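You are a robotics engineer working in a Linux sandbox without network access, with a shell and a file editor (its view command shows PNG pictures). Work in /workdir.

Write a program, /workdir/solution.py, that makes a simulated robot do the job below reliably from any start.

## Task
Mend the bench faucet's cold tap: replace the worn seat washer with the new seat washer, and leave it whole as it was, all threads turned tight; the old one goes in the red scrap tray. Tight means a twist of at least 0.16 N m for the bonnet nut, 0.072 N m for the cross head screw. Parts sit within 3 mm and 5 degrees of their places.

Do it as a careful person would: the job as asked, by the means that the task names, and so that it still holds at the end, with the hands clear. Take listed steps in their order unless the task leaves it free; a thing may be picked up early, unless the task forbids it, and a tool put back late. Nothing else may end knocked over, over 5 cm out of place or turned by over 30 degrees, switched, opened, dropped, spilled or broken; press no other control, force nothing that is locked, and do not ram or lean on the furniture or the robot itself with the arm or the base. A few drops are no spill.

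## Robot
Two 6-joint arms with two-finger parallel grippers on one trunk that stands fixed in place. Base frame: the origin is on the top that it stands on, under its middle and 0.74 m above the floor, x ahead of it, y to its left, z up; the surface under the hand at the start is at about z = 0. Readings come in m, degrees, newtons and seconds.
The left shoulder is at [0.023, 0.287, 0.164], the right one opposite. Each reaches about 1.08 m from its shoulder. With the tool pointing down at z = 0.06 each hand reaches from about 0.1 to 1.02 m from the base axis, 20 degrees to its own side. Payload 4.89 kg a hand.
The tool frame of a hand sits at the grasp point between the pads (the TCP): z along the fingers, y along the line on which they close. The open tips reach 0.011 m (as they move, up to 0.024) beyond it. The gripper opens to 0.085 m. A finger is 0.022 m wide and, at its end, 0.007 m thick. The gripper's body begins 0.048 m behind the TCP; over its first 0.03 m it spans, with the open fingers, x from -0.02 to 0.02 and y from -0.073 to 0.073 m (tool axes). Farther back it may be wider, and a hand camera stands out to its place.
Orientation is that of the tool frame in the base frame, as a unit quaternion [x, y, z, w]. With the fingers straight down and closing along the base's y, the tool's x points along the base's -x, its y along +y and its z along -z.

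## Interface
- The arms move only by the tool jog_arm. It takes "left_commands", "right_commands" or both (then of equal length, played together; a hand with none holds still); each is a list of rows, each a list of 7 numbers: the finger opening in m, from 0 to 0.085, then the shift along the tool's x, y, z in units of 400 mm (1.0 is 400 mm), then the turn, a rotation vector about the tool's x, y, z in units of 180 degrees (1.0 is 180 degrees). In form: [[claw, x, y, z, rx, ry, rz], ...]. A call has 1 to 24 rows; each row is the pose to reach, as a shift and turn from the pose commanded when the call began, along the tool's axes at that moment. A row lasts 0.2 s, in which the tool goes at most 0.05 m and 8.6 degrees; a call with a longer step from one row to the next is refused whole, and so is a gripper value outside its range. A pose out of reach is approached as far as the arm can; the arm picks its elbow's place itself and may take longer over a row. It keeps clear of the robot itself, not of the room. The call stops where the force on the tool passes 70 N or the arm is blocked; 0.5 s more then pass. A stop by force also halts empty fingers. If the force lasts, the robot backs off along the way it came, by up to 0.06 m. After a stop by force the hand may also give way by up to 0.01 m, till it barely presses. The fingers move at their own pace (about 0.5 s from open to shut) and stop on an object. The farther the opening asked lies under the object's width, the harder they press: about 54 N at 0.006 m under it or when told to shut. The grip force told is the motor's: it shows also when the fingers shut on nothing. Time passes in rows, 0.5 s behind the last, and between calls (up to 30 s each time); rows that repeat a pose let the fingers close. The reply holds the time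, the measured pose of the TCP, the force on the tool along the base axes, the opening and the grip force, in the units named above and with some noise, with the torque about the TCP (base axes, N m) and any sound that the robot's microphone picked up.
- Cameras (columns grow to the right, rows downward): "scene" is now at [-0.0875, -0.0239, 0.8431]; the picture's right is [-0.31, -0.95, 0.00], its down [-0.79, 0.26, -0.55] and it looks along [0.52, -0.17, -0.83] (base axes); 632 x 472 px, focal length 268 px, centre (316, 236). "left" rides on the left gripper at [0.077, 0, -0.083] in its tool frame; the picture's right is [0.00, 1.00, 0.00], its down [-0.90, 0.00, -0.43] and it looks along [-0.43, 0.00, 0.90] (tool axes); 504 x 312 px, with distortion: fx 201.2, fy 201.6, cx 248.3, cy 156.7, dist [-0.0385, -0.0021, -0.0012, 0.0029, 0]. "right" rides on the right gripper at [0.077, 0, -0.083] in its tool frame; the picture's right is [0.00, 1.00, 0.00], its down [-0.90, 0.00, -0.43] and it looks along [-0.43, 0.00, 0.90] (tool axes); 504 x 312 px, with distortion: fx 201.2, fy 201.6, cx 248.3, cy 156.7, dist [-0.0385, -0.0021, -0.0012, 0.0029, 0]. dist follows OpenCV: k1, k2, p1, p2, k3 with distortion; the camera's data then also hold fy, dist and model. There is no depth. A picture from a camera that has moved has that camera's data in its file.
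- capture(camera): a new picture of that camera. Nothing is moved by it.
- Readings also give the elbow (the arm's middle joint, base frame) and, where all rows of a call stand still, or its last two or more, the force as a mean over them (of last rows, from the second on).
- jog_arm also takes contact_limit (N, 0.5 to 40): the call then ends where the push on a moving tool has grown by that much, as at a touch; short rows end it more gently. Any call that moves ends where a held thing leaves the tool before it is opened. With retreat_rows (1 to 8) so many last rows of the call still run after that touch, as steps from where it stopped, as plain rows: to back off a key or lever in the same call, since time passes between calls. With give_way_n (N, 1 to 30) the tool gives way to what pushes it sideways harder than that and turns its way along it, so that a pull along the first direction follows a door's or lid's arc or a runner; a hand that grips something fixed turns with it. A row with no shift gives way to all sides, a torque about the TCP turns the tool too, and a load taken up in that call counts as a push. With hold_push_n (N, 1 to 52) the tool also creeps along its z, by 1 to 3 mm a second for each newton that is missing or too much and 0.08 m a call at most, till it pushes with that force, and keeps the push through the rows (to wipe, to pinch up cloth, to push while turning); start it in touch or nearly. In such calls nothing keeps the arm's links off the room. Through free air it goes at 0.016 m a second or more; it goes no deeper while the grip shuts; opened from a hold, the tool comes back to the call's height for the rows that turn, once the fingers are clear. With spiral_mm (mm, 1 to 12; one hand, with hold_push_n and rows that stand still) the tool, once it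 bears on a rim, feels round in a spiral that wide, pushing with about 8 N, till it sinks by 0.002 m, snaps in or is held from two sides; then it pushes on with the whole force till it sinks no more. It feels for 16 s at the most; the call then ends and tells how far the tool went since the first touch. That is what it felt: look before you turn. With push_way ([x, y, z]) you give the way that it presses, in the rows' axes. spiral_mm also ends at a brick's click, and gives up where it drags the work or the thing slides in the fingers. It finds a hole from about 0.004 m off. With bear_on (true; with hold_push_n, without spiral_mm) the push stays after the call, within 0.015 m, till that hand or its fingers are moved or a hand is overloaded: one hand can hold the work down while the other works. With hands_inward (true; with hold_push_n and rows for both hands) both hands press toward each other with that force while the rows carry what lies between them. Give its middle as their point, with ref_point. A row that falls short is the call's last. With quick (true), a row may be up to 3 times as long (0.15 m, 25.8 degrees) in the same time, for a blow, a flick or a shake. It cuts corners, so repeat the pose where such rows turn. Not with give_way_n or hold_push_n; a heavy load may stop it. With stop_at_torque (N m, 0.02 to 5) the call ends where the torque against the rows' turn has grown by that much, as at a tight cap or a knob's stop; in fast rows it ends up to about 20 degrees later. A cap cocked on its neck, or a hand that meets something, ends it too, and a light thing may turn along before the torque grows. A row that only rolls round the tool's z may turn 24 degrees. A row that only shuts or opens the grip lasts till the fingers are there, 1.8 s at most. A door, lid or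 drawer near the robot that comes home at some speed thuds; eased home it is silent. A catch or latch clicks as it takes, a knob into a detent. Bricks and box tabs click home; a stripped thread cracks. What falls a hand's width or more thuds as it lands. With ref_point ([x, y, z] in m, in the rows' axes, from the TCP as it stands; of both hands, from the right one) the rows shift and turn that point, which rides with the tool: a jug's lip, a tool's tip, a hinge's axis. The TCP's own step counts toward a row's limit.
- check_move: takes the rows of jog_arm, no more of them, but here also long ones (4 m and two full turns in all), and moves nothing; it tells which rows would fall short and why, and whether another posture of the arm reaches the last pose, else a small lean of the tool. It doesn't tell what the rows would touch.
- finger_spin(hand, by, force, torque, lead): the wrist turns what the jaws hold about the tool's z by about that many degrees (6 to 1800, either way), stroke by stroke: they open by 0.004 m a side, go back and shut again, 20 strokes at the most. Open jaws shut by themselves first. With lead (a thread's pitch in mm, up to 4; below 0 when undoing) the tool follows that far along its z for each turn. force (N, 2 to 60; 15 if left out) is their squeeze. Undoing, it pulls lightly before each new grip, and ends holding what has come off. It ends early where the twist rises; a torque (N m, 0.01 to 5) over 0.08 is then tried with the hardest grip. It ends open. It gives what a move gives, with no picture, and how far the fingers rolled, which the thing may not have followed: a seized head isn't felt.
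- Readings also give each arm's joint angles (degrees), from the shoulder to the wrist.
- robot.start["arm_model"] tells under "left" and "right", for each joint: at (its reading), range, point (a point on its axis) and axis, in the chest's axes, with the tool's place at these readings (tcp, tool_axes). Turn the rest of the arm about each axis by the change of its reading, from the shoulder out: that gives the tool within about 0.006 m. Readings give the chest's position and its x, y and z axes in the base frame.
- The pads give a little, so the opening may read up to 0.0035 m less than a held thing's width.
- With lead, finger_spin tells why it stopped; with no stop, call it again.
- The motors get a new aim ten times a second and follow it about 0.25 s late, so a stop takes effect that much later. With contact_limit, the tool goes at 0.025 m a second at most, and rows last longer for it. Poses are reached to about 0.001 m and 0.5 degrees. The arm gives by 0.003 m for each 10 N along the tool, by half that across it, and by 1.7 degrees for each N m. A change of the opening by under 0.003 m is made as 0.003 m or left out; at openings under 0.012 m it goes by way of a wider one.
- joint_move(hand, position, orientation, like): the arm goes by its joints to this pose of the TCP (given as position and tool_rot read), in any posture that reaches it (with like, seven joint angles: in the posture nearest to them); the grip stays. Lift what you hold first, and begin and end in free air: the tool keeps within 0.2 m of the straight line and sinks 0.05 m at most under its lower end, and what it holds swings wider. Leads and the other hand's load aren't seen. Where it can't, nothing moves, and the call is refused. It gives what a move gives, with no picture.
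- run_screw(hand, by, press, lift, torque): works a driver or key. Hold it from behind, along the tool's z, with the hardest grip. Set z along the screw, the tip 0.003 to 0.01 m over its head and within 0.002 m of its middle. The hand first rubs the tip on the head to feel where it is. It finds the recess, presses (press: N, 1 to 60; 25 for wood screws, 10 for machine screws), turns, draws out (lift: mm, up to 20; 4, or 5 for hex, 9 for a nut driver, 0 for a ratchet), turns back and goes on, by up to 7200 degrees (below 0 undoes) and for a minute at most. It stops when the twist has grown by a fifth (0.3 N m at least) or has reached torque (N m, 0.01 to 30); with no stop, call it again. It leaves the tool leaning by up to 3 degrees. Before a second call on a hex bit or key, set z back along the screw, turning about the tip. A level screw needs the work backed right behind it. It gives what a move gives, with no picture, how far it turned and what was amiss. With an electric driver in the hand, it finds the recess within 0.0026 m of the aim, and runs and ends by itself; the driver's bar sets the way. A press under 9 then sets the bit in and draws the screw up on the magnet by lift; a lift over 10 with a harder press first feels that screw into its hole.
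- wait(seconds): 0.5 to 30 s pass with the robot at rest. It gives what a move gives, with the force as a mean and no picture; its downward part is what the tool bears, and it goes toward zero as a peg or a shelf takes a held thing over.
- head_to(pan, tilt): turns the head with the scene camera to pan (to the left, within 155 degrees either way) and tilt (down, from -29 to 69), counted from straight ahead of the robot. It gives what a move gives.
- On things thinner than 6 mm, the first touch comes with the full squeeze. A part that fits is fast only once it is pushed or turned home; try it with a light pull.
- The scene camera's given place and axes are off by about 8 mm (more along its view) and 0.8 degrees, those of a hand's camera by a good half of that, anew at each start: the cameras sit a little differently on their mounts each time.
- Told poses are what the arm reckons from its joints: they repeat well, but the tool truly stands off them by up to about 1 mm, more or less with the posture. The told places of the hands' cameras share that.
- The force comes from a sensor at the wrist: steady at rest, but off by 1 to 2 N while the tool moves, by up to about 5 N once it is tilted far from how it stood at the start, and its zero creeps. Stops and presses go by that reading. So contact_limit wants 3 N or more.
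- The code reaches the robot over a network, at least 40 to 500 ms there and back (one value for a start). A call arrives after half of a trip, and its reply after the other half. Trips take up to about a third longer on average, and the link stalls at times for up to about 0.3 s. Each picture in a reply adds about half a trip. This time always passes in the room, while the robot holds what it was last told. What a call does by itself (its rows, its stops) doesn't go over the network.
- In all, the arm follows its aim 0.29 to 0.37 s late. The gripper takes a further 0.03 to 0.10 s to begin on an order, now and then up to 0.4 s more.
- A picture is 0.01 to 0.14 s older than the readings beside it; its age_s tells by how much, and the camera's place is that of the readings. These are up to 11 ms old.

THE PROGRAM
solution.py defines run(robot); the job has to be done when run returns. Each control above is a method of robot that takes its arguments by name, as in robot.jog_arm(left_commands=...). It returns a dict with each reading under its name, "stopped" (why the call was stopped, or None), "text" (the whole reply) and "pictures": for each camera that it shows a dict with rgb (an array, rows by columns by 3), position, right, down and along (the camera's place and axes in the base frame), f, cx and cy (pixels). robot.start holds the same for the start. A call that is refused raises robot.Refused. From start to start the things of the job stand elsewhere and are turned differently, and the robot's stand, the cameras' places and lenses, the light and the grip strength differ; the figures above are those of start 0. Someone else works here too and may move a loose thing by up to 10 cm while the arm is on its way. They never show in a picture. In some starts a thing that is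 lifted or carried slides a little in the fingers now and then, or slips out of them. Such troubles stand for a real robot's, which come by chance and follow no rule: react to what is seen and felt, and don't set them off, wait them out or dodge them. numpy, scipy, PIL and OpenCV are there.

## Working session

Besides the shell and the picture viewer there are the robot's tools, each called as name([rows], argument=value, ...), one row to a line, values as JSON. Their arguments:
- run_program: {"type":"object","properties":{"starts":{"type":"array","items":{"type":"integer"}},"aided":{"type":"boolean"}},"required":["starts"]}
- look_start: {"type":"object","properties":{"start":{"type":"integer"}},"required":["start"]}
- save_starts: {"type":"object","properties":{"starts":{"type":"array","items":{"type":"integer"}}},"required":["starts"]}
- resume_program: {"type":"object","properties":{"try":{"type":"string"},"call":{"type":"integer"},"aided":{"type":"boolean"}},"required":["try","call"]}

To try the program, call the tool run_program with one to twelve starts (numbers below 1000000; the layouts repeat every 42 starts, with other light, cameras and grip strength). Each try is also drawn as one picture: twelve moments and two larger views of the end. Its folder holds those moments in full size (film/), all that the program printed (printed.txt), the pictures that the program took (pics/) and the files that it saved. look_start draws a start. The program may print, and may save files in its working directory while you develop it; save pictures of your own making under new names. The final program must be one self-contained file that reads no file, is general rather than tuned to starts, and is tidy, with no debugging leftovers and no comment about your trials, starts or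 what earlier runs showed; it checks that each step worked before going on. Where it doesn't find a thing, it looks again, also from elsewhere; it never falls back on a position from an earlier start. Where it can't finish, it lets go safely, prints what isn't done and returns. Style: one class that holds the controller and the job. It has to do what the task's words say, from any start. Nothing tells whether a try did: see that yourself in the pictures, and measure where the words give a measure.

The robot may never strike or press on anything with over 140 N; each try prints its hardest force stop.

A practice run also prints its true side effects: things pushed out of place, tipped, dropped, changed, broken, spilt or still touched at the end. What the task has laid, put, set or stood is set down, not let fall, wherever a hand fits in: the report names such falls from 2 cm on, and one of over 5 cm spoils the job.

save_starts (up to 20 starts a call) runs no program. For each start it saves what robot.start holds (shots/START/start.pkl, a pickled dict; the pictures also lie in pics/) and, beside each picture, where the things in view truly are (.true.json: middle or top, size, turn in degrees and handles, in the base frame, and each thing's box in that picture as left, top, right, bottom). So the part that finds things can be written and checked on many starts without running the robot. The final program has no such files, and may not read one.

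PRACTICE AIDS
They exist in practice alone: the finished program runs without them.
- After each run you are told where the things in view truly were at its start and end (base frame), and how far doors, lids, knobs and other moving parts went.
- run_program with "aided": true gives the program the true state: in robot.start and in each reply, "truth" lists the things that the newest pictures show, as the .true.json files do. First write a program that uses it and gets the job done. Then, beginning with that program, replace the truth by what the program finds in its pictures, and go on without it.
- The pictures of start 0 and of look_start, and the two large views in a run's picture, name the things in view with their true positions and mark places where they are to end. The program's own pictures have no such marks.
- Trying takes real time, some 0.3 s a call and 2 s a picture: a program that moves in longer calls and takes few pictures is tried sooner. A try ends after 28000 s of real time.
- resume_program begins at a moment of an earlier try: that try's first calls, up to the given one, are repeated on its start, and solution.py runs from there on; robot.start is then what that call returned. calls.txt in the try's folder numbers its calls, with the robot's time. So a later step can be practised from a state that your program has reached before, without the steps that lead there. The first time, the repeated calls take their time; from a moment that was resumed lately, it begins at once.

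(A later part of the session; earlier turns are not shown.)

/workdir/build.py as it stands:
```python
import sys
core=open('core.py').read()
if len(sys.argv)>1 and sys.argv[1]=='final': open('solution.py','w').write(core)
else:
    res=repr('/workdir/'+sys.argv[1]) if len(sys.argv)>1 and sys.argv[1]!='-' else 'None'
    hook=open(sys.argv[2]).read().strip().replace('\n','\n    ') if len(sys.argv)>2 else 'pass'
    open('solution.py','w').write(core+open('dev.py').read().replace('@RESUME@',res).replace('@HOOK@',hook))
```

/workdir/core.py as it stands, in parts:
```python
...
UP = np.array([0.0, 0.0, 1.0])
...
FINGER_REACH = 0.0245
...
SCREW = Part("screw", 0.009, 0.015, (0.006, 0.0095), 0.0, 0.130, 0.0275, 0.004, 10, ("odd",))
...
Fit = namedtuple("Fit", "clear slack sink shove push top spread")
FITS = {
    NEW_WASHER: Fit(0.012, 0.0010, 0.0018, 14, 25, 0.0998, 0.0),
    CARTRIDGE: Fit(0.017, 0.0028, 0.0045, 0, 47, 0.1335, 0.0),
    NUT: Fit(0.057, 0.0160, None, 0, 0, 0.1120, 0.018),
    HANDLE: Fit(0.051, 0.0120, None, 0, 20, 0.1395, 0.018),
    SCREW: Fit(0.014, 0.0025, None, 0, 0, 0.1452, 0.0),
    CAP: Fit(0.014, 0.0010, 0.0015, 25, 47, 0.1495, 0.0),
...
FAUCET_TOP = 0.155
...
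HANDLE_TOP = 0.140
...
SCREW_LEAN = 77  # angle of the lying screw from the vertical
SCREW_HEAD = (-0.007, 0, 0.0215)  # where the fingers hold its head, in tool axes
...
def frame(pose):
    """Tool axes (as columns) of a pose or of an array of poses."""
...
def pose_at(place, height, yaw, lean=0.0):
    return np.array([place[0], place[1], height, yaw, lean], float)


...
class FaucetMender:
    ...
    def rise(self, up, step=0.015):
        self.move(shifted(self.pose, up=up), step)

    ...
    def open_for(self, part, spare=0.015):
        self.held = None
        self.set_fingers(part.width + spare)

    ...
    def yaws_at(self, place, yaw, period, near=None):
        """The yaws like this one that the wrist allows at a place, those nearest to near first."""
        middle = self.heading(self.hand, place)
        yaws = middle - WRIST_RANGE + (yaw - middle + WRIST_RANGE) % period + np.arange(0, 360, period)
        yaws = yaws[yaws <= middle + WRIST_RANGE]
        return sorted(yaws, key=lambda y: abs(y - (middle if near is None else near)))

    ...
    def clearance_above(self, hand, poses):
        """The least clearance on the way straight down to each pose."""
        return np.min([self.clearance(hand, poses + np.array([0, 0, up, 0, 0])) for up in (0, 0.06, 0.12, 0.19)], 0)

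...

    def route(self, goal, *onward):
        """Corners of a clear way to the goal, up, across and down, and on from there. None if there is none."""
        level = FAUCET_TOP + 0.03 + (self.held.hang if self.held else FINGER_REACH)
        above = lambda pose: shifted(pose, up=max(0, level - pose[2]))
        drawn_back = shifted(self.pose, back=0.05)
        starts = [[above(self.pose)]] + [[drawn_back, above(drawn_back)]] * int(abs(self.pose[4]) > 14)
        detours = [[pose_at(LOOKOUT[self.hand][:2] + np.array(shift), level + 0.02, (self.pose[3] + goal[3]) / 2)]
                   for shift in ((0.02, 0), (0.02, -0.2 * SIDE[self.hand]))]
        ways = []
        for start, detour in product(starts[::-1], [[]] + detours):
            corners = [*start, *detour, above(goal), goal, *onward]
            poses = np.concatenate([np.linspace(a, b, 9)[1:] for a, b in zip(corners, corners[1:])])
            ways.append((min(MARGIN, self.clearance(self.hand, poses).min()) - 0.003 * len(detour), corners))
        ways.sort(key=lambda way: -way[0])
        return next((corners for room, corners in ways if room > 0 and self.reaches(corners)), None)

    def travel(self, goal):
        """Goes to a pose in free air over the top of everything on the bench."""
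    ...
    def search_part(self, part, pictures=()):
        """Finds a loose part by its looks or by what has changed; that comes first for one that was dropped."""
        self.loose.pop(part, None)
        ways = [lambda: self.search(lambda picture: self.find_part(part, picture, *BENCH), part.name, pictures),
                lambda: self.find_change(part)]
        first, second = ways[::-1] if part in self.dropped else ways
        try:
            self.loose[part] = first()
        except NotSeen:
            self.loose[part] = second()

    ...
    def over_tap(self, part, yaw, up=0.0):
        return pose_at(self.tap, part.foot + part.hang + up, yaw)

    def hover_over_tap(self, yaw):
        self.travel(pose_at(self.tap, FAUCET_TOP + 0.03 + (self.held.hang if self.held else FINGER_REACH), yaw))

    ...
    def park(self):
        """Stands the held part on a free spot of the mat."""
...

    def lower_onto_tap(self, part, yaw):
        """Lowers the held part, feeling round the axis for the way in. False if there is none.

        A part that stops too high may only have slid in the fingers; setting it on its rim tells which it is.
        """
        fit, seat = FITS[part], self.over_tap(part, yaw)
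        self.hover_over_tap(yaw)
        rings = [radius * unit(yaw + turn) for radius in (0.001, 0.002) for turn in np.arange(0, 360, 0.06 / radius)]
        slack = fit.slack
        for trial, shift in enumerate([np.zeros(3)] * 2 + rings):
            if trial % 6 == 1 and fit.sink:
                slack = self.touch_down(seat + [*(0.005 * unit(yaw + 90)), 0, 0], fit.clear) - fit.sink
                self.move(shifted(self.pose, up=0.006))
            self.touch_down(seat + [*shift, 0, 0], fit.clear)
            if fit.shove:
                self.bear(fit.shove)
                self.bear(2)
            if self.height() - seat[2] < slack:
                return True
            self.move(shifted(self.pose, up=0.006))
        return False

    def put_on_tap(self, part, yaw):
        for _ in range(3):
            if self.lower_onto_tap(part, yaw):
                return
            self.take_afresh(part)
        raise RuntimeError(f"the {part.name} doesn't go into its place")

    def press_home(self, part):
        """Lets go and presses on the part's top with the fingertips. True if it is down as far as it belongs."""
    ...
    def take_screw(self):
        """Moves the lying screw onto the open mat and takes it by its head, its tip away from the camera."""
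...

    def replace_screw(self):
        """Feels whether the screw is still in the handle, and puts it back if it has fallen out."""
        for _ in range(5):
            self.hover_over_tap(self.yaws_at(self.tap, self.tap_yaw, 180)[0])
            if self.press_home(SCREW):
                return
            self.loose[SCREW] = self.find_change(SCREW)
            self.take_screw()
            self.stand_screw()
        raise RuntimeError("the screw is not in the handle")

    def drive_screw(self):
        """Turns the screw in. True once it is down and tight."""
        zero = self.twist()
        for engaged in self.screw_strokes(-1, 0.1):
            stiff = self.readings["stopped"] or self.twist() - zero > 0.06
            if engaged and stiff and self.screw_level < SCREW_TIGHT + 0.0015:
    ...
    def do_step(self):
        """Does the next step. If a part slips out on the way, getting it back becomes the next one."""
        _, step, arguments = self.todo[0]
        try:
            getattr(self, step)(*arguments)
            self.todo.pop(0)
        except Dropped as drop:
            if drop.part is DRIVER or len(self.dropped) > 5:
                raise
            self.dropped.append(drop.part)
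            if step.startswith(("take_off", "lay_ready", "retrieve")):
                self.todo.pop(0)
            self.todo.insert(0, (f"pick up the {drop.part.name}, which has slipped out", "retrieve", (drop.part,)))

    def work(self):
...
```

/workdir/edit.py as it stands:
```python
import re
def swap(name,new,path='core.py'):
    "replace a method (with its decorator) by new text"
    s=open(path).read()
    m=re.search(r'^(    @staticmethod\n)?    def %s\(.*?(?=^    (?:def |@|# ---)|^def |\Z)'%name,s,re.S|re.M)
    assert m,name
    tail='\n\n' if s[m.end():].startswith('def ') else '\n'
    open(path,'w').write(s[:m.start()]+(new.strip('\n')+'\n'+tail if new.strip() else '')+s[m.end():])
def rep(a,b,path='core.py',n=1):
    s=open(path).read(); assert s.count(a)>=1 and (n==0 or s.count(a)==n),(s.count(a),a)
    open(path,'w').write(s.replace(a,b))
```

```bash
cd /workdir && grep -v look_round runs/054_start3/x_log.txt | cut -c1-160 | tail -62; ls runs/054_start3/pics | tail -4
```

```text
866 1458.7 r   223.2  -231.6  208.8   52.1   0.0 F   0.8  -0.6  -0.8 Tz -0.02 g 17.5  0N move<travel<hover_over_tap<replace_screw  
867 1460.3 r   223.2  -231.6  208.8   52.1   0.0 F   0.5  -0.3  -0.8 Tz -0.03 g 23.5  0N set_fingers<open_for<press_home<replace_screw  
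868 1461.8 r   223.3  -231.4  183.0   52.1   0.0 F   0.7   0.3  -0.6 Tz  0.01 g 23.5  0N move<press_home<replace_screw  
869 1463.6 r   223.3  -231.4  183.0   52.1   0.0 F   0.7   0.3  -0.7 Tz  0.01 g  0.0 32N set_fingers<press_home<replace_screw  
870 1464.8 r   223.2  -231.4  183.9   52.1   0.0 F   0.3   0.5  -0.4 Tz  0.00 g  0.0 32N move<settle<touch_down<press_home<replace_screw  
871 1466.8 r   223.1  -231.3  164.2   52.1   0.0 F   1.0   0.7   0.0 Tz  0.00 g  0.0 32N feel<touch_down<press_home<replace_screw  
872 1468.1 r   223.0  -231.2  176.4   52.1   0.0 F   0.3   0.7  -1.7 Tz -0.03 g  0.0 32N move<rise<press_home<replace_screw  
   ~press_home screw False -5.3
   ~find_change screw [ 0.5038 -0.4773  0.    ] angle 0 n=0 err 4.7 true [0.501, -0.481, 0.004] tilt 77 yaw -126.0
898 1501.5 r   504.6  -477.4  209.8   10.0  -0.1 F  -0.5   1.3  -1.2 Tz -0.02 g 85.3  0N move<travel<grip_loose<take_screw<replace_screw  
899 1503.4 r   503.5  -476.9   85.7   10.0  -0.1 F   1.2   1.3  -0.6 Tz  0.00 g 85.3  0N move<travel<grip_loose<take_screw<replace_screw  
900 capture snap<look_closely<grip_loose<take_screw<replace_screw
   ~find_part screw [ 0.5    -0.4816  0.    ] angle 45 n=0 err 1.1 true [0.501, -0.481, 0.004] tilt 77 yaw -126.0
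904 1506.5 r   503.9  -476.9  210.1   10.0  -0.1 F   1.1   0.4  -0.7 Tz -0.03 g 85.3  0N move<travel<grip_loose<take_screw<replace_screw  
905 1508.5 r   488.5  -491.2  209.1   40.0 -15.3 F   0.9   0.6  -1.0 Tz  0.01 g 85.3  0N move<travel<grip_loose<take_screw<replace_screw  
906 1510.3 r   488.5  -490.8   85.8   40.0 -14.7 F   0.8   0.0  -0.7 Tz  0.03 g 85.3  0N move<travel<grip_loose<take_screw<replace_screw  
907 capture snap<look_closely<grip_loose<take_screw<replace_screw
   ~find_part screw [ 0.5004 -0.4808  0.    ] angle 45 n=0 err 0.6 true [0.501, -0.481, 0.004] tilt 77 yaw -126.0
909 1513.0 r   488.5  -490.8   85.9   40.0 -14.7 F   0.0  -0.5  -0.7 Tz  0.02 g 30.5  0N set_fingers<open_for<shut_at<grip_loose<take_screw<replace_s  
910 1514.2 r   489.0  -490.1   81.9   40.0 -14.7 F   0.6  -0.3  -0.7 Tz  0.03 g 30.5  0N move<settle<shut_at<grip_loose<take_screw<replace_screw  
911 1515.5 r   490.0  -490.0   81.0   40.0 -15.2 F   0.7  -0.7  -1.2 Tz  0.05 g 30.5  0N move<settle<shut_at<grip_loose<take_screw<replace_screw  
912 1519.3 r   500.4  -480.5   27.5   40.0 -15.2 F   0.5  -0.9  -1.0 Tz  0.05 g 30.5  0N feel<shut_at<grip_loose<take_screw<replace_screw  
913 1521.1 r   500.5  -480.6   27.8   40.0 -15.2 F   0.8  -0.5  -1.1 Tz  0.05 g  9.7 40N set_fingers<close_on<shut_at<grip_loose<take_screw<replace_s  
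914 1523.0 r   498.3  -482.4   45.3   40.0 -15.2 F   0.4  -0.3  -2.1 Tz  0.01 g  9.7 40N move<shift_loose<take_screw<replace_screw  
   ~held 914 cross head screw [ 6.1 -2.4 23.5] tilt 76 
917 1524.8 r   488.0  -490.9   94.0   40.0 -15.2 F   1.0  -0.6  -1.2 Tz  0.02 g  9.7 40N move<travel<set_down<shift_loose<take_screw<replace_screw  
918 1526.4 r   487.9  -490.6  212.8   40.0 -15.2 F   1.2  -0.5  -1.7 Tz  0.03 g  9.7 40N move<travel<set_down<shift_loose<take_screw<replace_screw  
919 1530.0 r   119.9  -140.6  211.3  -19.9 -15.2 F   1.1   0.5  -1.4 Tz -0.02 g  9.7 40N move<travel<set_down<shift_loose<take_screw<replace_screw  
920 1531.8 r   119.8  -140.8   53.0  -19.9 -15.2 F   1.1  -0.2  -0.7 Tz  0.01 g  9.7 40N move<travel<set_down<shift_loose<take_screw<replace_screw  
921 1535.6 r   120.2  -140.2   27.9  -19.9 -15.2 F   1.4   0.4  -0.3 Tz -0.01 g  9.7 40N feel<set_down<shift_loose<take_screw<replace_screw  STOP
922 1537.4 r   120.2  -140.2   27.9  -19.9 -15.2 F   1.1   0.1  -0.9 Tz  0.01 g 24.0  0N set_fingers<open_for<set_down<shift_loose<take_screw<replace  
923 1539.3 r   120.7  -140.6   78.0  -20.0 -14.7 F   1.4   0.6  -0.7 Tz -0.04 g 24.0  0N move<set_down<shift_loose<take_screw<replace_screw  
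925 1540.9 r   108.5  -136.1  126.0  -19.9 -14.9 F   0.9   0.4  -0.9 Tz -0.03 g 85.3  0N move<travel<take_screw<replace_screw  
926 1542.5 r   108.2  -136.0  209.4  -19.9 -15.2 F   1.3  -0.1  -1.0 Tz -0.02 g 85.3  0N move<travel<take_screw<replace_screw  
927 1543.9 r   139.0  -147.1  209.6  -19.8   0.2 F   0.3   0.7  -1.1 Tz -0.02 g 85.3  0N move<travel<take_screw<replace_screw  
928 1545.7 r   139.2  -146.9   60.2  -19.8   0.2 F   0.7   1.0  -0.7 Tz -0.01 g 85.3  0N move<travel<take_screw<replace_screw  
929 capture snap<find_screw<take_screw<replace_screw
   ~find_screw screw [ 0.1186 -0.1402  0.    ] angle -52 n=0 err 2.3 true [0.12, -0.142, 0.004] tilt 77 yaw 179.0
930 1547.7 r   139.1  -147.0   60.1  -52.0   0.1 F   0.4   0.7  -0.5 Tz -0.01 g 85.3  0N roll<turn_to<travel<take_screw<replace_screw  
931 1548.9 r   130.6  -155.6   60.0  -52.0   0.2 F   0.5   0.2  -0.5 Tz -0.02 g 85.3  0N move<travel<take_screw<replace_screw  
932 capture snap<find_screw<take_screw<replace_screw
   ~find_screw screw [ 0.1184 -0.1406  0.    ] angle -48 n=0 err 2.1 true [0.12, -0.142, 0.004] tilt 77 yaw 179.0
933 1550.6 r   130.6  -155.6   59.9  -48.3   0.1 F   1.0   0.3  -1.1 Tz -0.01 g 85.3  0N roll<turn_to<travel<take_screw<replace_screw  
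934 1551.8 r   132.0  -155.3   59.7  -48.3   0.1 F   0.6   1.2  -1.0 Tz -0.01 g 85.3  0N move<travel<take_screw<replace_screw  
935 capture snap<find_screw<take_screw<replace_screw
   ~find_screw screw [ 0.1184 -0.1404  0.    ] angle -46 n=0 err 2.3 true [0.12, -0.142, 0.004] tilt 77 yaw 179.0
936 1554.1 r   132.1  -155.1   59.7  -48.3   0.1 F   0.3   0.2  -1.8 Tz -0.01 g 30.5  0N set_fingers<open_for<shut_at<take_screw<replace_screw  
937 1555.3 r   113.6  -135.4   55.8  -48.3   0.0 F   0.3   0.3  -1.0 Tz -0.02 g 30.5  0N move<settle<shut_at<take_screw<replace_screw  
938 1558.0 r   114.0  -134.9   26.5  -47.8   0.1 F   0.9   0.2  -0.4 Tz -0.01 g 30.5  0N feel<shut_at<take_screw<replace_screw  
939 1559.8 r   114.0  -134.9   26.5  -47.8   0.1 F   0.7   0.1  -0.3 Tz -0.01 g  9.2 40N set_fingers<close_on<shut_at<take_screw<replace_screw  
940 1561.4 r   113.6  -135.6   56.4  -47.8   0.1 F   0.7   0.0  -1.3 Tz -0.03 g  9.2 40N move<rise<take_screw<replace_screw  
   ~held 940 cross head screw [-9.8 -0.2 23.4] tilt 77 
943 1563.6 r   113.4  -135.0  212.6  -47.8   0.1 F   1.0   0.3  -0.9 Tz -0.03 g  9.2 39N move<travel<stand_screw<stand<replace_screw  
944 1567.2 r   359.9  -250.4  233.3   55.9  -0.2 F  -0.1   0.2  -1.5 Tz -0.02 g  9.2 40N move<travel<stand_screw<stand<replace_screw  
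945 1571.8 r   204.3  -224.8  212.8  160.0  77.3 F   4.3  -3.4  -0.1 Tz  0.35 g  9.2 40N move<travel<stand_screw<stand<replace_screw  
   ~held 945 cross head screw [-10.1  -0.5  22.5] tilt 3 (SLID)
946 1573.0 r   204.7  -224.8  186.5  160.0  77.0 F   3.4  -2.8   0.6 Tz  0.32 g  9.2 40N move<travel<stand_screw<stand<replace_screw  
947 capture snap<stand<replace_screw
== call 948 t 1573 done: x 
974_right.json
974_right.png
997_right.json
997_right.png
```

```bash
cd /workdir && cat > v/e5.py <<'EOF'
import sys; sys.path.insert(0,'.')
from edit import *
rep('''    def lower_onto_tap(self, part, yaw):
        """Lowers the held part, feeling round the axis for the way in. False if there is none.''','''    def lower_onto_tap(self, part, seat):
        """Lowers the held part to its seat, feeling round the axis for the way in. False if there is none.''')
rep('''        fit, seat = FITS[part], self.over_tap(part, yaw)
        self.hover_over_tap(yaw)
''','''        fit, yaw = FITS[part], seat[3]
        self.travel(pose_at(seat, self.carry_height(), *seat[3:]))
''')
rep("if self.lower_onto_tap(part, yaw):","if self.lower_onto_tap(part, self.over_tap(part, yaw)):")
rep("self.travel(pose_at(self.tap, FAUCET_TOP + 0.03 + (self.held.hang if self.held else FINGER_REACH), yaw))","self.travel(pose_at(self.tap, self.carry_height(), yaw))")
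rep("        level = FAUCET_TOP + 0.03 + (self.held.hang if self.held else FINGER_REACH)\n","        level = self.carry_height()\n")
rep('''    def route(self''','''    def carry_height(self):
        return FAUCET_TOP + 0.03 + (self.held.hang if self.held else FINGER_REACH)

    def route(self''')
rep("SCREW: Fit(0.014, 0.0025, None, 0, 0, 0.1452, 0.0)","SCREW: Fit(0.016, 0.0015, 0.002, 0, 0, 0.1452, 0.0)")
swap('stand_screw','''
    def screw_seat(self):
        """The roomiest pose that has the held screw upright in the handle, the fingers' edge on the handle's top."""
        poses = np.array([(0, 0, 0, yaw, SCREW_LEAN) for yaw in self.yaws_at(self.tap, 0, 10)])
        poses[:, :3] = self.tap + (HANDLE_TOP + 0.0045) * UP - frame(poses) @ SCREW_HEAD
        for pose in poses[np.argsort(-self.clearance_above(self.hand, poses))]:
            if self.route(pose):
                return pose
        raise RuntimeError("the hand has no room to set the screw in")
''')
swap('replace_screw','''
    def replace_screw(self):
        """Feels whether the screw is still in the handle, and puts it back if it has fallen out."""
        for _ in range(5):
            self.hover_over_tap(self.yaws_at(self.tap, self.tap_yaw, 180)[0])
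            if self.press_home(SCREW):
                return
            self.search_part(SCREW)
            self.take_screw()
            if self.lower_onto_tap(SCREW, self.screw_seat()):
                self.open_for(SCREW)
                self.rise(0.03)
            else:
                self.park()
        raise RuntimeError("the screw doesn't go into the handle")
''')
rep("if part in self.dropped else ways","if part in [SCREW, *self.dropped] else ways")
rep('''            self.todo.insert(0, (f"pick up the {drop.part.name}, which has slipped out", "retrieve", (drop.part,)))
''','''            if drop.part is not SCREW:
                self.todo.insert(0, (f"pick up the {drop.part.name}, which has slipped out", "retrieve", (drop.part,)))
''')
EOF
python v/e5.py; cat > v/h2.py <<'EOF'
job.todo[:] = job.todo[:2]
EOF
python build.py runs/052_start3/x_ck865.pkl v/h2.py
```

```text
(no output)
```

resume_program(try="052_start3", call=865, aided=true)

```text
start 3: the program ran to its end; ended at 1841 s after 207 calls; force stops 0; side effects: none; picture: runs/055_start3/film.png
truly, at the start (base frame, m): bench faucet middle [0.232, -0.174, 0.077], turned -128.0 degrees; fluted cold handle middle [0.224, -0.231, 0.116], turned -128.0 degrees; blue button cap middle [0.224, -0.231, 0.144], turned -128.0 degrees; faucet leaflet middle [0.525, -0.143, 0.133], turned -90.0 degrees; short cross screwdriver middle [0.32, 0.138, 0.086], turned -89.0 degrees
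truly, at the end (base frame, m): bench faucet middle [0.232, -0.174, 0.077], turned -128.0 degrees; fluted cold handle middle [0.223, -0.231, 0.116], turned -128.0 degrees; short cross screwdriver middle [0.322, 0.137, 0.086], turned -89.0 degrees; faucet parts board middle [0.26, 0.156, 0.03], turned -90.0 degrees; faucet leaflet middle [0.525, -0.143, 0.133], turned -90.0 degrees
The cold tap has its new washer and is whole again.
```

```bash
cd /workdir && awk '/find_screw/{f=1} f' runs/055_start3/x_log.txt | cut -c1-140 | sed -n 8,50p; grep wring runs/055_start3/x_log.txt | cut -c1-120;  python build.py runs/052_start2/x_ck584.pkl v/h2.py
```

```text
933 1550.8 r   130.9  -156.7   60.2  -53.4  -0.1 F   0.9   0.4  -0.9 Tz -0.02 g 85.3  0N move<travel<take_screw<replace_screw  
934 capture snap<find_screw<take_screw<replace_screw
   ~find_screw screw [ 0.1192 -0.1402  0.    ] angle -52 n=0 err 2.0 true [0.12, -0.142, 0.004] tilt 77 yaw 176.0
935 1553.3 r   131.4  -156.1   60.0  -53.4  -0.1 F   0.5   0.5  -1.2 Tz -0.01 g 30.5  0N set_fingers<open_for<shut_at<take_screw<replace_scr
936 1554.5 r   115.2  -134.2   56.5  -53.4   0.2 F   0.4  -0.7  -1.0 Tz -0.02 g 30.5  0N move<settle<shut_at<take_screw<replace_screw  
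937 1557.2 r   115.3  -134.3   25.4  -53.4   0.3 F   0.7   0.7  -1.1 Tz -0.01 g 30.5  0N feel<shut_at<take_screw<replace_screw  
938 1559.0 r   115.3  -134.3   26.1  -52.9   0.3 F   0.5   1.4  -0.6 Tz -0.01 g  8.9 40N set_fingers<close_on<shut_at<take_screw<replace_scr
939 1560.6 r   114.7  -134.8   55.8  -52.9   0.2 F   1.1   0.2  -1.5 Tz -0.03 g  8.9 40N move<rise<take_screw<replace_screw  
   ~held 939 cross head screw [-10.4   0.   22.8] tilt 77 
942 1562.8 r   115.0  -134.3  212.4  -52.9   0.3 F   0.8   0.9  -0.8 Tz -0.03 g  8.9 40N move<travel<lower_onto_tap<replace_screw  
943 1566.7 r   359.7  -250.5  232.7   53.2   0.0 F   0.6   0.5  -1.2 Tz -0.02 g  8.9 40N move<travel<lower_onto_tap<replace_screw  
944 1571.1 r   204.7  -224.8  212.6  160.1  76.8 F   4.5  -2.3   0.0 Tz  0.18 g  8.9 40N move<travel<lower_onto_tap<replace_screw  
   ~held 944 cross head screw [-9.8 -0.4 22.1] tilt 2 (SLID)
945 1572.5 r   205.2  -224.8  171.7  159.9  77.2 F   4.1  -2.5   0.2 Tz  0.25 g  8.9 40N move<settle<touch_down<lower_onto_tap<replace_screw
946 1574.6 r   205.3  -224.7  155.7  159.9  77.2 F   3.6  -2.3   1.0 Tz  0.22 g  8.9 40N feel<touch_down<lower_onto_tap<replace_screw  STOP
947 1576.4 r   205.6  -224.3  156.2  160.0  77.3 F   3.6  -2.3   3.5 Tz  0.24 g 23.5  0N set_fingers<open_for<replace_screw  
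948 1578.0 r   205.2  -224.6  185.8  160.1  77.2 F   3.6  -2.2  -0.6 Tz  0.21 g 24.0  0N move<rise<replace_screw  
950 1579.5 r   205.3  -224.8  209.8  160.1  77.3 F   4.0  -2.6  -0.4 Tz  0.24 g 24.0  0N move<travel<hover_over_tap<replace_screw  
951 1582.9 r   359.9  -249.6  229.4  105.9  -0.1 F   0.1  -0.2  -0.7 Tz -0.02 g 24.0  0N move<travel<hover_over_tap<replace_screw  
952 1585.3 r   223.4  -231.7  209.1   52.0  -0.2 F   1.0   0.8  -1.3 Tz -0.01 g 24.0  0N move<travel<hover_over_tap<replace_screw  
953 1586.9 r   223.5  -231.7  209.1   52.1  -0.2 F   1.5   0.8  -0.8 Tz -0.01 g 24.0  0N set_fingers<open_for<press_home<replace_screw  
954 1588.4 r   223.1  -231.4  184.0   52.1  -0.2 F   0.8   0.9  -1.0 Tz  0.00 g 24.0  0N move<press_home<replace_screw  
955 1590.2 r   223.1  -231.3  184.0   52.1   0.3 F   0.4   1.4  -0.6 Tz -0.01 g  0.0 32N set_fingers<press_home<replace_screw  
956 1591.4 r   223.1  -231.3  184.0   52.1   0.3 F   0.9   1.1  -0.1 Tz -0.02 g  0.0 32N move<settle<touch_down<press_home<replace_screw  
957 1593.3 r   223.2  -231.5  169.4   52.1   0.3 F   0.3   0.7   0.4 Tz -0.01 g  0.0 30N feel<touch_down<press_home<replace_screw  STOP
958 1594.5 r   223.0  -231.5  181.0   52.1   0.2 F   0.8   0.3  -1.1 Tz -0.03 g  0.0 32N move<rise<press_home<replace_screw  
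   ~press_home screw True -0.7
== call 958 t 1594 done: see the screw into the handle 
960 1596.0 r   223.1  -231.6  210.0   52.1   0.1 F   0.7   0.4  -1.0 Tz -0.04 g 85.3  0N move<travel<locate_driver<take_driver<tighten_screw
961 1599.8 r   320.0   136.3  218.7  -59.1   0.1 F   0.2  -0.7  -1.6 Tz -0.02 g 85.3  0N move<travel<locate_driver<take_driver<tighten_screw
962 capture snap<locate_driver<take_driver<tighten_screw
963 1602.1 r   320.7   135.8  219.5   31.3   0.3 F   1.0   0.4  -1.0 Tz -0.03 g 85.3  0N roll<turn_to<travel<locate_driver<take_driver<tight
964 1603.3 r   320.7   135.8  219.5   31.2   0.3 F   1.1  -0.1  -0.8 Tz -0.02 g 85.3  0N move<travel<locate_driver<take_driver<tighten_screw
965 capture snap<locate_driver<take_driver<tighten_screw
966 1605.7 r   320.7   135.8  219.5   31.2   0.3 F   1.0  -0.3  -1.0 Tz -0.02 g 41.3  0N set_fingers<open_for<take_driver<tighten_screw  
967 1606.9 r   323.5   137.6  190.1   31.2  -0.1 F   1.3   0.8   0.0 Tz -0.01 g 41.3  0N move<settle<take_driver<tighten_screw  
968 1611.3 r   323.9   138.0  123.8   31.2  -0.1 F   1.1   0.4  -1.1 Tz -0.01 g 41.3  0N feel<take_driver<tighten_screw  
969 1612.9 r   323.9   138.0  123.8   31.2  -0.1 F   1.3   0.4  -1.0 Tz -0.01 g 41.3  0N set_fingers<open_for<find_flats<take_driver<tighten
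970 1615.0 r   323.9   138.0  123.9   31.2  -0.1 F   1.3   0.5  -0.1 Tz  0.00 g 25.9 40N set_fingers<close_on<find_flats<take_driver<tighten
971 1618.6 r   323.9   138.4  174.0   31.2  -0.1 F   0.4   0.7  -1.0 Tz -0.03 g 25.9 39N feel<take_driver<tighten_screw  
   ~held 971 short cross screwdriver [ 2.4 -0.2 38. ] tilt 2 
972 1620.0 r   323.7   138.2  234.0   31.2  -0.1 F   0.7  -0.1  -1.5 Tz -0.02 g 25.9 40N move<take_driver<tighten_screw  
973 capture snap<find_stand_hole<take_driver<tighten_screw
1057 1817.0 r   223.8  -226.5  244.4   86.7   0.1 F  -0.3   0.5   6.5 Tz  0.07 g 25.9 40N roll<wring<drive_screw<tighten
1058 1818.4 r   224.9  -226.9  244.5   74.9   0.0 F   0.1   0.6   7.4 Tz  0.12 g 25.9 40N roll<wring<drive_screw<tighten
1059 1819.8 r   225.5  -227.4  244.6   63.1  -0.0 F  -1.0   1.3   6.9 Tz  0.15 g 25.9 40N roll<wring<drive_screw<tighten
1060 1821.2 r   226.5  -227.5  244.6   50.9   0.2 F  -1.6   0.9   6.9 Tz  0.20 g 25.9 40N roll<wring<drive_screw<tighten
```

resume_program(try="052_start2", call=584, aided=true)

```text
start 2: the program ran to its end; ended at 1018 s after 51 calls; force stops 1, the hardest at 100 N; side effects: none; picture: runs/056_start2/film.png
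truly, at the start (base frame, m): bench faucet middle [0.28, -0.101, 0.077], turned -89.0 degrees; fluted cold handle middle [0.31, -0.152, 0.116], turned -89.0 degrees; blue button cap middle [0.31, -0.152, 0.144], turned -89.0 degrees; scrap top [0.329, -0.403, 0.004], turned -112.0 degrees; faucet leaflet middle [0.621, -0.181, 0.133], turned -88.0 degrees; short cross screwdriver middle [0.352, 0.21, 0.086], turned -99.0 degrees; red shop towel middle [0.323, -0.674, 0.018], its own corners [[0.279, -0.665, 0.001], [0.243, -0.732, 0.015], [0.362, -0.822, 0.003], [0.341, -0.547, 0.001]], 33% lying open; red scrap tray middle [0.329, -0.403, 0.011], turned -112.0 degrees
truly, at the end (base frame, m): bench faucet middle [0.28, -0.102, 0.077], turned -89.0 degrees; fluted cold handle middle [0.309, -0.152, 0.116], turned 136.0 degrees; cross head screw middle [0.228, -0.279, 0.004], turned 88.0 degrees; worn seat washer middle [0.327, -0.411, 0.01], turned 172.0 degrees; scrap top [0.327, -0.411, 0.004], turned -109.0 degrees; red scrap tray middle [0.327, -0.411, 0.011], turned -109.0 degrees; faucet leaflet middle [0.621, -0.181, 0.133], turned -88.0 degrees; red shop towel middle [0.323, -0.674, 0.018], its own corners [[0.279, -0.665, 0.001], [0.243, -0.732, 0.015], [0.362, -0.822, 0.003], [0.341, -0.547, 0.001]], 33% lying open
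   !! 631 stopped in row 1 (right hand): the force on the tool passed its limit at 100 N (the readings are from after the stop); the commanded pose is now the measured one
Stopped: the right arm was stopped: stopped in row 1 (right hand): the force on the tool passed its limit at 100 N (the readings are from after the stop); the commanded pose is now the measured one. Not done: see the screw into the handle; tighten the screw.
```

```bash
cd /workdir && python build.py runs/052_start1/x_ck673.pkl v/h2.py
```

```text
(no output)
```

resume_program(try="052_start1", call=673, aided=true)

```text
start 1: the program ran to its end; ended at 1540 s after 230 calls; force stops 0; side effects: none; picture: runs/057_start1/film.png
truly, at the start (base frame, m): bench faucet middle [0.37, -0.067, 0.077], turned -77.0 degrees; fluted cold handle middle [0.409, -0.11, 0.116], turned -77.0 degrees; blue button cap middle [0.409, -0.11, 0.144], turned -77.0 degrees; scrap top [0.302, -0.315, 0.004], turned -117.0 degrees; faucet leaflet middle [0.617, -0.075, 0.133], turned -90.0 degrees; short cross screwdriver middle [0.4, 0.221, 0.086], turned -86.0 degrees; red shop towel middle [0.323, -0.624, 0.018], its own corners [[0.279, -0.615, 0.001], [0.243, -0.682, 0.015], [0.362, -0.772, 0.003], [0.341, -0.497, 0.001]], 33% lying open
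truly, at the end (base frame, m): bench faucet middle [0.369, -0.067, 0.077], turned -77.0 degrees; fluted cold handle middle [0.409, -0.11, 0.116], turned 180.0 degrees; blue button cap middle [0.431, -0.27, 0.007], turned -77.0 degrees; short cross screwdriver middle [0.399, 0.219, 0.086], turned -86.0 degrees; faucet parts board middle [0.336, 0.234, 0.03], turned -86.0 degrees; faucet leaflet middle [0.617, -0.075, 0.133], turned -90.0 degrees
The cold tap has its new washer and is whole again.
```

```bash
cd /workdir && python build.py runs/052_start5/x_ck586.pkl v/h2.py
```

```text
(no output)
```

resume_program(try="052_start5", call=586, aided=true)

```text
start 5: the program ran to its end; ended at 1249 s after 1591 calls; force stops 0; side effects: bf screw is still touched; picture: runs/058_start5/film.png
truly, at the start (base frame, m): bench faucet middle [0.306, 0.067, 0.077], turned -137.0 degrees; fluted cold handle middle [0.289, 0.011, 0.116], turned -137.0 degrees; blue button cap middle [0.289, 0.011, 0.144], turned -137.0 degrees; scrap top [0.34, -0.205, 0.004], turned -120.0 degrees; short cross screwdriver middle [0.445, 0.379, 0.086], turned -98.0 degrees; faucet leaflet middle [0.614, -0.009, 0.133], turned -92.0 degrees; faucet parts board middle [0.387, 0.407, 0.03], turned -98.0 degrees; red scrap tray middle [0.34, -0.205, 0.011], turned -120.0 degrees
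truly, at the end (base frame, m): bench faucet middle [0.306, 0.067, 0.077], turned -137.0 degrees; fluted cold handle middle [0.288, 0.011, 0.116], turned -108.0 degrees; blue button cap middle [0.18, 0.109, 0.007], turned -137.0 degrees; cross head screw middle [0.082, -0.337, 0.005], turned 168.0 degrees; worn seat washer middle [0.34, -0.204, 0.01], turned 126.0 degrees; scrap top [0.34, -0.205, 0.004], turned -120.0 degrees; red scrap tray middle [0.34, -0.205, 0.011], turned -120.0 degrees; red shop towel middle [0.323, -0.524, 0.018], its own corners [[0.279, -0.515, 0.001], [0.243, -0.582, 0.015], [0.361, -0.673, 0.003], [0.341, -0.397, 0.001]], 33% lying open
   !! 636 right hand out of reach, approached as far as the arm can: row 2 (row 2: the arm would meet the robot's body; short by 0.006 m and 0.0 degrees)
Stopped: there is no room for the screw. Not done: see the screw into the handle; tighten the screw.
   !! 2177 right hand out of reach, approached as far as the arm can: row 4 (row 4: the arm would meet the robot's body; short by 0.004 m and 0.0 degrees)
Could not clear the hand: the right arm fell short of its aim
```

```bash
cd /workdir && grep -v look_round runs/056_start2/x_log.txt | cut -c1-170 | tail -26; echo; grep -v look_round runs/058_start5/x_log.txt | cut -c1-230 | sed -n 9,42p;  tail -8 runs/058_start5/x_log.txt | cut -c1-200
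```

```text
588  956.3 r   309.7  -152.0  184.0   90.2   0.1 F   0.4  -0.4   0.1 Tz  0.01 g  0.0 39N set_fingers<press_home<replace_screw  
589  957.4 r   309.7  -152.0  184.0   90.2   0.1 F   0.5  -0.5  -0.1 Tz  0.01 g  0.0 39N move<settle<touch_down<press_home<replace_screw  
590  959.3 r   309.9  -152.1  164.5   90.2   0.2 F   0.2   0.2   0.4 Tz  0.01 g  0.0 39N feel<touch_down<press_home<replace_screw  
591  960.4 r   309.1  -151.6  176.7   90.2   0.1 F   0.0   0.1  -0.9 Tz  0.01 g  0.0 40N move<rise<press_home<replace_screw  
   ~press_home screw False -5.0
   ~find_change screw [ 0.2326 -0.2931  0.    ] angle 0 n=0 err 2.6 true [0.235, -0.294, 0.004] tilt 77 yaw -70.0
617  990.1 r   240.5  -279.4  209.4   60.2  15.1 F   0.9  -0.7   0.1 Tz -0.02 g 84.7  0N move<travel<grip_loose<take_screw<replace_screw  
618  991.8 r   240.5  -279.4   86.0   60.2  14.8 F   0.6  -0.6   0.4 Tz -0.03 g 84.7  0N move<travel<grip_loose<take_screw<replace_screw  
619 capture snap<look_closely<grip_loose<take_screw<replace_screw
   ~find_part screw [ 0.2333 -0.2942  0.    ] angle 38 n=0 err 1.7 true [0.235, -0.294, 0.004] tilt 77 yaw -70.0
622  994.0 r   245.3  -284.0   86.3   40.1  14.9 F   0.5  -0.4  -0.3 Tz -0.02 g 84.7  0N move<travel<grip_loose<take_screw<replace_screw  
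623 capture snap<look_closely<grip_loose<take_screw<replace_screw
   ~find_part screw [ 0.2325 -0.2942  0.    ] angle 45 n=0 err 2.5 true [0.235, -0.294, 0.004] tilt 77 yaw -70.0
625  996.3 r   245.3  -284.0   86.3   40.1  14.9 F   0.6  -0.5  -0.5 Tz -0.03 g 30.0  0N set_fingers<open_for<shut_at<grip_loose<take_screw<replace_s  
626  997.4 r   243.8  -285.4   81.7   40.1  14.9 F   1.1  -0.6  -0.4 Tz -0.01 g 30.0  0N move<settle<shut_at<grip_loose<take_screw<replace_screw  
627  998.4 r   243.6  -285.5   80.3   40.1  14.9 F   0.5  -0.9  -0.3 Tz -0.01 g 30.0  0N move<settle<shut_at<grip_loose<take_screw<replace_screw  
628  999.5 r   243.6  -285.5   80.3   40.1  14.9 F   0.6  -0.8  -0.5 Tz -0.01 g 30.0  0N move<settle<shut_at<grip_loose<take_screw<replace_screw  
629 1000.6 r   243.7  -285.6   81.6   40.1  14.9 F   0.4  -0.5  -0.5 Tz  0.00 g 30.0  0N move<settle<shut_at<grip_loose<take_screw<replace_screw  
630 1004.3 r   232.4  -294.0   28.1   39.7  14.9 F   0.5  -0.5   0.0 Tz -0.02 g 30.0  0N feel<shut_at<grip_loose<take_screw<replace_screw  
631 1005.3 r   232.5  -293.6   29.4   39.6  15.0 F   0.7  -0.4  -0.5 Tz -0.01 g  0.0 41N set_fingers<close_on<shut_at<grip_loose<take_screw<replace_s  STOP
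   !! 631 stopped in row 1 (right hand): the force on the tool passed its limit at 100 N (the readings are from after the stop); the commanded pose is now the measured on
   ~moved 631 cross head screw [0.235, -0.294, 0.004] -> [0.228, -0.28, 0.004] yaw -70.0 87.0 tilt 76
632 1006.9 r   232.5  -293.6   29.5   39.7  14.9 F   0.7  -0.3  -0.5 Tz  0.00 g 11.8  0N set_fingers<let_go_safely  
633 1010.8 r   232.4  -293.5   92.6   39.7  14.9 F   0.8  -1.0  -0.6 Tz -0.04 g 11.8  0N feel<let_go_safely  
634 1014.7 r   232.6  -293.9  155.6   39.6  14.9 F   0.3  -0.8  -0.7 Tz -0.01 g 11.8  0N feel<let_go_safely  
635 1018.4 r   232.5  -293.9  210.2   39.6  14.9 F   0.9  -0.9  -1.1 Tz -0.02 g 11.8  0N feel<let_go_safely  

   ~find_change screw [ 0.0832 -0.331   0.    ] angle 0 n=0 err 6.0 true [0.083, -0.337, 0.004] tilt 76 yaw 161.0
611 1027.0 l   340.1   250.8  399.3    0.0  12.3 F  -0.6  -0.3  -0.2 Tz  0.02 g 84.8  0N move<travel<hand_over<use<plan_grip<grip_loose<take_screw<re  
612 1030.1 l   490.6   287.7  779.6   -0.1 -60.0 F   0.1   0.6   1.2 Tz -0.06 g 84.8  0N move<hand_over<use<plan_grip<grip_loose<take_screw<replace_s  
613 1033.5 r   339.9  -249.9  399.4    0.0  12.3 F  -0.1  -0.6  -0.3 Tz -0.01 g 55.3  0N move<hand_over<use<plan_grip<grip_loose<take_screw<replace_s  
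614 check: short reaches<route<plan_grip<grip_loose<take_screw<replace_screw | right hand would fall short: row 11, 12, 13, 14, 15 (row 11: the arm would meet the robot's body; short by 0.011 m and 0.0 degrees; no clear posture re
615 check: short reaches<route<plan_grip<grip_loose<take_screw<replace_screw | right hand would fall short: row 14, 15, 16, 17, 18 (row 14: the arm would meet the robot's body; short by 0.011 m and 0.0 degrees; no clear posture re
616 check: short reaches<route<plan_grip<grip_loose<take_screw<replace_screw | right hand would fall short: row 14, 15, 16, 17, 18 (row 14: the arm would meet the robot's body; short by 0.011 m and 0.0 degrees; no clear posture re
617 check: short reaches<route<plan_grip<grip_loose<take_screw<replace_screw | right hand would fall short: row 11, 12, 13, 14, 15 (row 11: the arm would meet the robot's body; short by 0.005 m and 0.0 degrees; another posture of 
618 check: short reaches<route<plan_grip<grip_loose<take_screw<replace_screw | right hand would fall short: row 14, 15, 16, 17, 18 (row 14: the arm would meet the robot's body; short by 0.005 m and 0.0 degrees; another posture of 
619 check: short reaches<route<plan_grip<grip_loose<take_screw<replace_screw | right hand would fall short: row 14, 15, 16, 17, 18 (row 14: the arm would meet the robot's body; short by 0.005 m and 0.0 degrees; another posture of 
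620 check: short reaches<route<plan_grip<grip_loose<take_screw<replace_screw | right hand would fall short: row 11, 12, 13, 14 (row 11: the arm would meet the robot's body; short by 0.004 m and 0.0 degrees; another posture of the 
621 check: short reaches<route<plan_grip<grip_loose<take_screw<replace_screw | right hand would fall short: row 14, 15, 16, 17 (row 14: the arm would meet the robot's body; short by 0.004 m and 0.0 degrees; another posture of the 
622 check: short reaches<route<plan_grip<grip_loose<take_screw<replace_screw | right hand would fall short: row 14, 15, 16, 17 (row 14: the arm would meet the robot's body; short by 0.004 m and 0.0 degrees; another posture of the 
623 check: short reaches<route<plan_grip<grip_loose<take_screw<replace_screw | right hand would fall short: row 11, 12, 13, 14, 15 (row 11: the arm would meet the robot's body; short by 0.019 m and 0.0 degrees; no clear posture re
624 check: short reaches<route<plan_grip<grip_loose<take_screw<replace_screw | right hand would fall short: row 14, 15, 16, 17, 18 (row 14: the arm would meet the robot's body; short by 0.019 m and 0.0 degrees; no clear posture re
625 check: short reaches<route<plan_grip<grip_loose<take_screw<replace_screw | right hand would fall short: row 14, 15, 16, 17, 18 (row 14: the arm would meet the robot's body; short by 0.019 m and 0.0 degrees; no clear posture re
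628 1038.6 r    95.0  -269.5  209.0   79.9  54.9 F   1.8   1.7  -1.6 Tz -0.14 g 85.3  0N move<travel<grip_loose<take_screw<replace_screw  
629 1040.3 r    94.7  -269.1   58.5   79.9  54.9 F   1.4   1.6  -1.7 Tz -0.07 g 85.3  0N move<travel<grip_loose<take_screw<replace_screw  
630 capture snap<look_closely<grip_loose<take_screw<replace_screw
   ~find_part screw None true [0.083, -0.337, 0.004] tilt 76 yaw 161.0
632 1042.8 r    94.7  -269.2   58.5   79.9  55.0 F   1.4   1.1  -1.8 Tz -0.09 g 30.5  0N set_fingers<open_for<shut_at<grip_loose<take_screw<replace_s  
633 1043.9 r    94.0  -273.4   56.1   79.8  55.0 F   1.8   1.6  -2.0 Tz -0.15 g 30.5  0N move<settle<shut_at<grip_loose<take_screw<replace_screw  
634 1047.7 r    86.2  -317.3   24.1   79.8  55.0 F   1.8   1.6  -2.2 Tz -0.13 g 30.5  0N feel<shut_at<grip_loose<take_screw<replace_screw  
635 1049.4 r    86.2  -317.2   24.0   79.8  55.0 F   1.7   1.8  -1.8 Tz -0.11 g  8.8 52N set_fingers<close_on<shut_at<grip_loose<take_screw<replace_s  
636 1050.6 r    86.3  -316.4   25.5   79.9  55.0 F   1.7   1.6  -2.3 Tz -0.11 g  8.8 52N move<shift_loose<take_screw<replace_screw  
   !! 636 right hand out of reach, approached as far as the arm can: row 2 (row 2: the arm would meet the robot's body; short by 0.006 m and 0.0 degrees)
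   ~held 636 cross head screw [-4.7  0.6 29. ] tilt 76 
637 check: short reaches<route<shift_loose<take_screw<replace_screw | right hand would fall short: row 1, 2, 3, 4, 5, 6, 7, 8, 9, 10 (row 1: the arm would meet the robot's body; short by 0.01 m and 0.0 degrees; another posture of 
638 check: short reaches<route<shift_loose<take_screw<replace_screw | right hand would fall short: row 1, 2, 3, 4, 5, 6, 7 (row 1: the arm would meet the robot's body; short by 0.062 m and 0.0 degrees; another posture of the arm r
639 check: short reaches<route<shift_loose<take_screw<replace_screw | right hand would fall short: row 1, 2, 3, 4, 5, 6, 7, 8, 9, 10, 11, 12, 13 (row 1: the arm would meet the robot's body; short by 0.01 m and 0.0 degrees; another
640 check: short reaches<route<shift_loose<take_screw<replace_screw | right hand would fall short: row 1, 2, 3, 4, 5, 6, 7, 8, 9 (row 1: the arm would meet the robot's body; short by 0.01 m and 0.0 degrees; another posture of the 
641 check: short reaches<route<shift_loose<take_screw<replace_screw | right hand would fall short: row 1, 2, 3, 4, 5, 6, 7, 8, 9, 10 (row 1: the arm would meet the robot's body; short by 0.062 m and 0.0 degrees; another posture of
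642 check: short reaches<route<shift_loose<take_screw<replace_screw | right hand would fall short: row 1, 2, 3, 4, 5, 6, 7, 8, 9, 10 (row 1: the arm would meet the robot's body; short by 0.062 m and 0.0 degrees; another posture of
643 check: short reaches<route<shift_loose<take_screw<replace_screw | right hand would fall short: row 1, 2, 3, 4, 5, 6, 7, 8, 9, 10 (row 1: the arm would meet the robot's body; short by 0.01 m and 0.0 degrees; another posture of 
2171 check: short reaches<route<shift_loose<take_screw<replace_screw | right hand would fall short: row 1, 2, 3, 4, 5, 6, 7, 8, 9, 10, 11, 12, 13, 14, 15 (row 1: the arm would meet the robot's body; s
2172 check: short reaches<route<shift_loose<take_screw<replace_screw | right hand would fall short: row 1, 2, 3, 4, 5, 6, 7, 8, 9, 10, 11, 12 (row 1: the arm would meet the robot's body; short by 0.06
2173 check: short reaches<route<shift_loose<take_screw<replace_screw | right hand would fall short: row 1, 2, 3, 4, 5, 6, 7, 8, 9, 10, 11, 12, 13, 14, 15, 16, 17, 18 (row 1: the arm would meet the rob
2174 check: short reaches<route<shift_loose<take_screw<replace_screw | right hand would fall short: row 1, 2, 3, 4, 5, 6, 7, 8, 9 (row 1: the arm would meet the robot's body; short by 0.01 m and 0.0 d
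2175 check: short reaches<route<shift_loose<take_screw<replace_screw | right hand would fall short: row 1, 2, 3, 4, 5, 6, 7, 8, 9, 10, 11, 12, 13, 14, 15 (row 1: the arm would meet the robot's body; s
2176 check: short reaches<route<shift_loose<take_screw<replace_screw | right hand would fall short: row 1, 2, 3, 4, 5, 6, 7, 8, 9, 10, 11, 12, 13, 14, 15 (row 1: the arm would meet the robot's body; s
2177 1248.8 r    86.3  -316.5   25.5   79.9  55.0 F   1.5   2.0  -2.3 Tz -0.08 g  8.8 52N pull_free<let_go_safely  
   !! 2177 right hand out of reach, approached as far as the arm can: row 4 (row 4: the arm would meet the robot's body; short by 0.004 m and 0.0 degrees)
```

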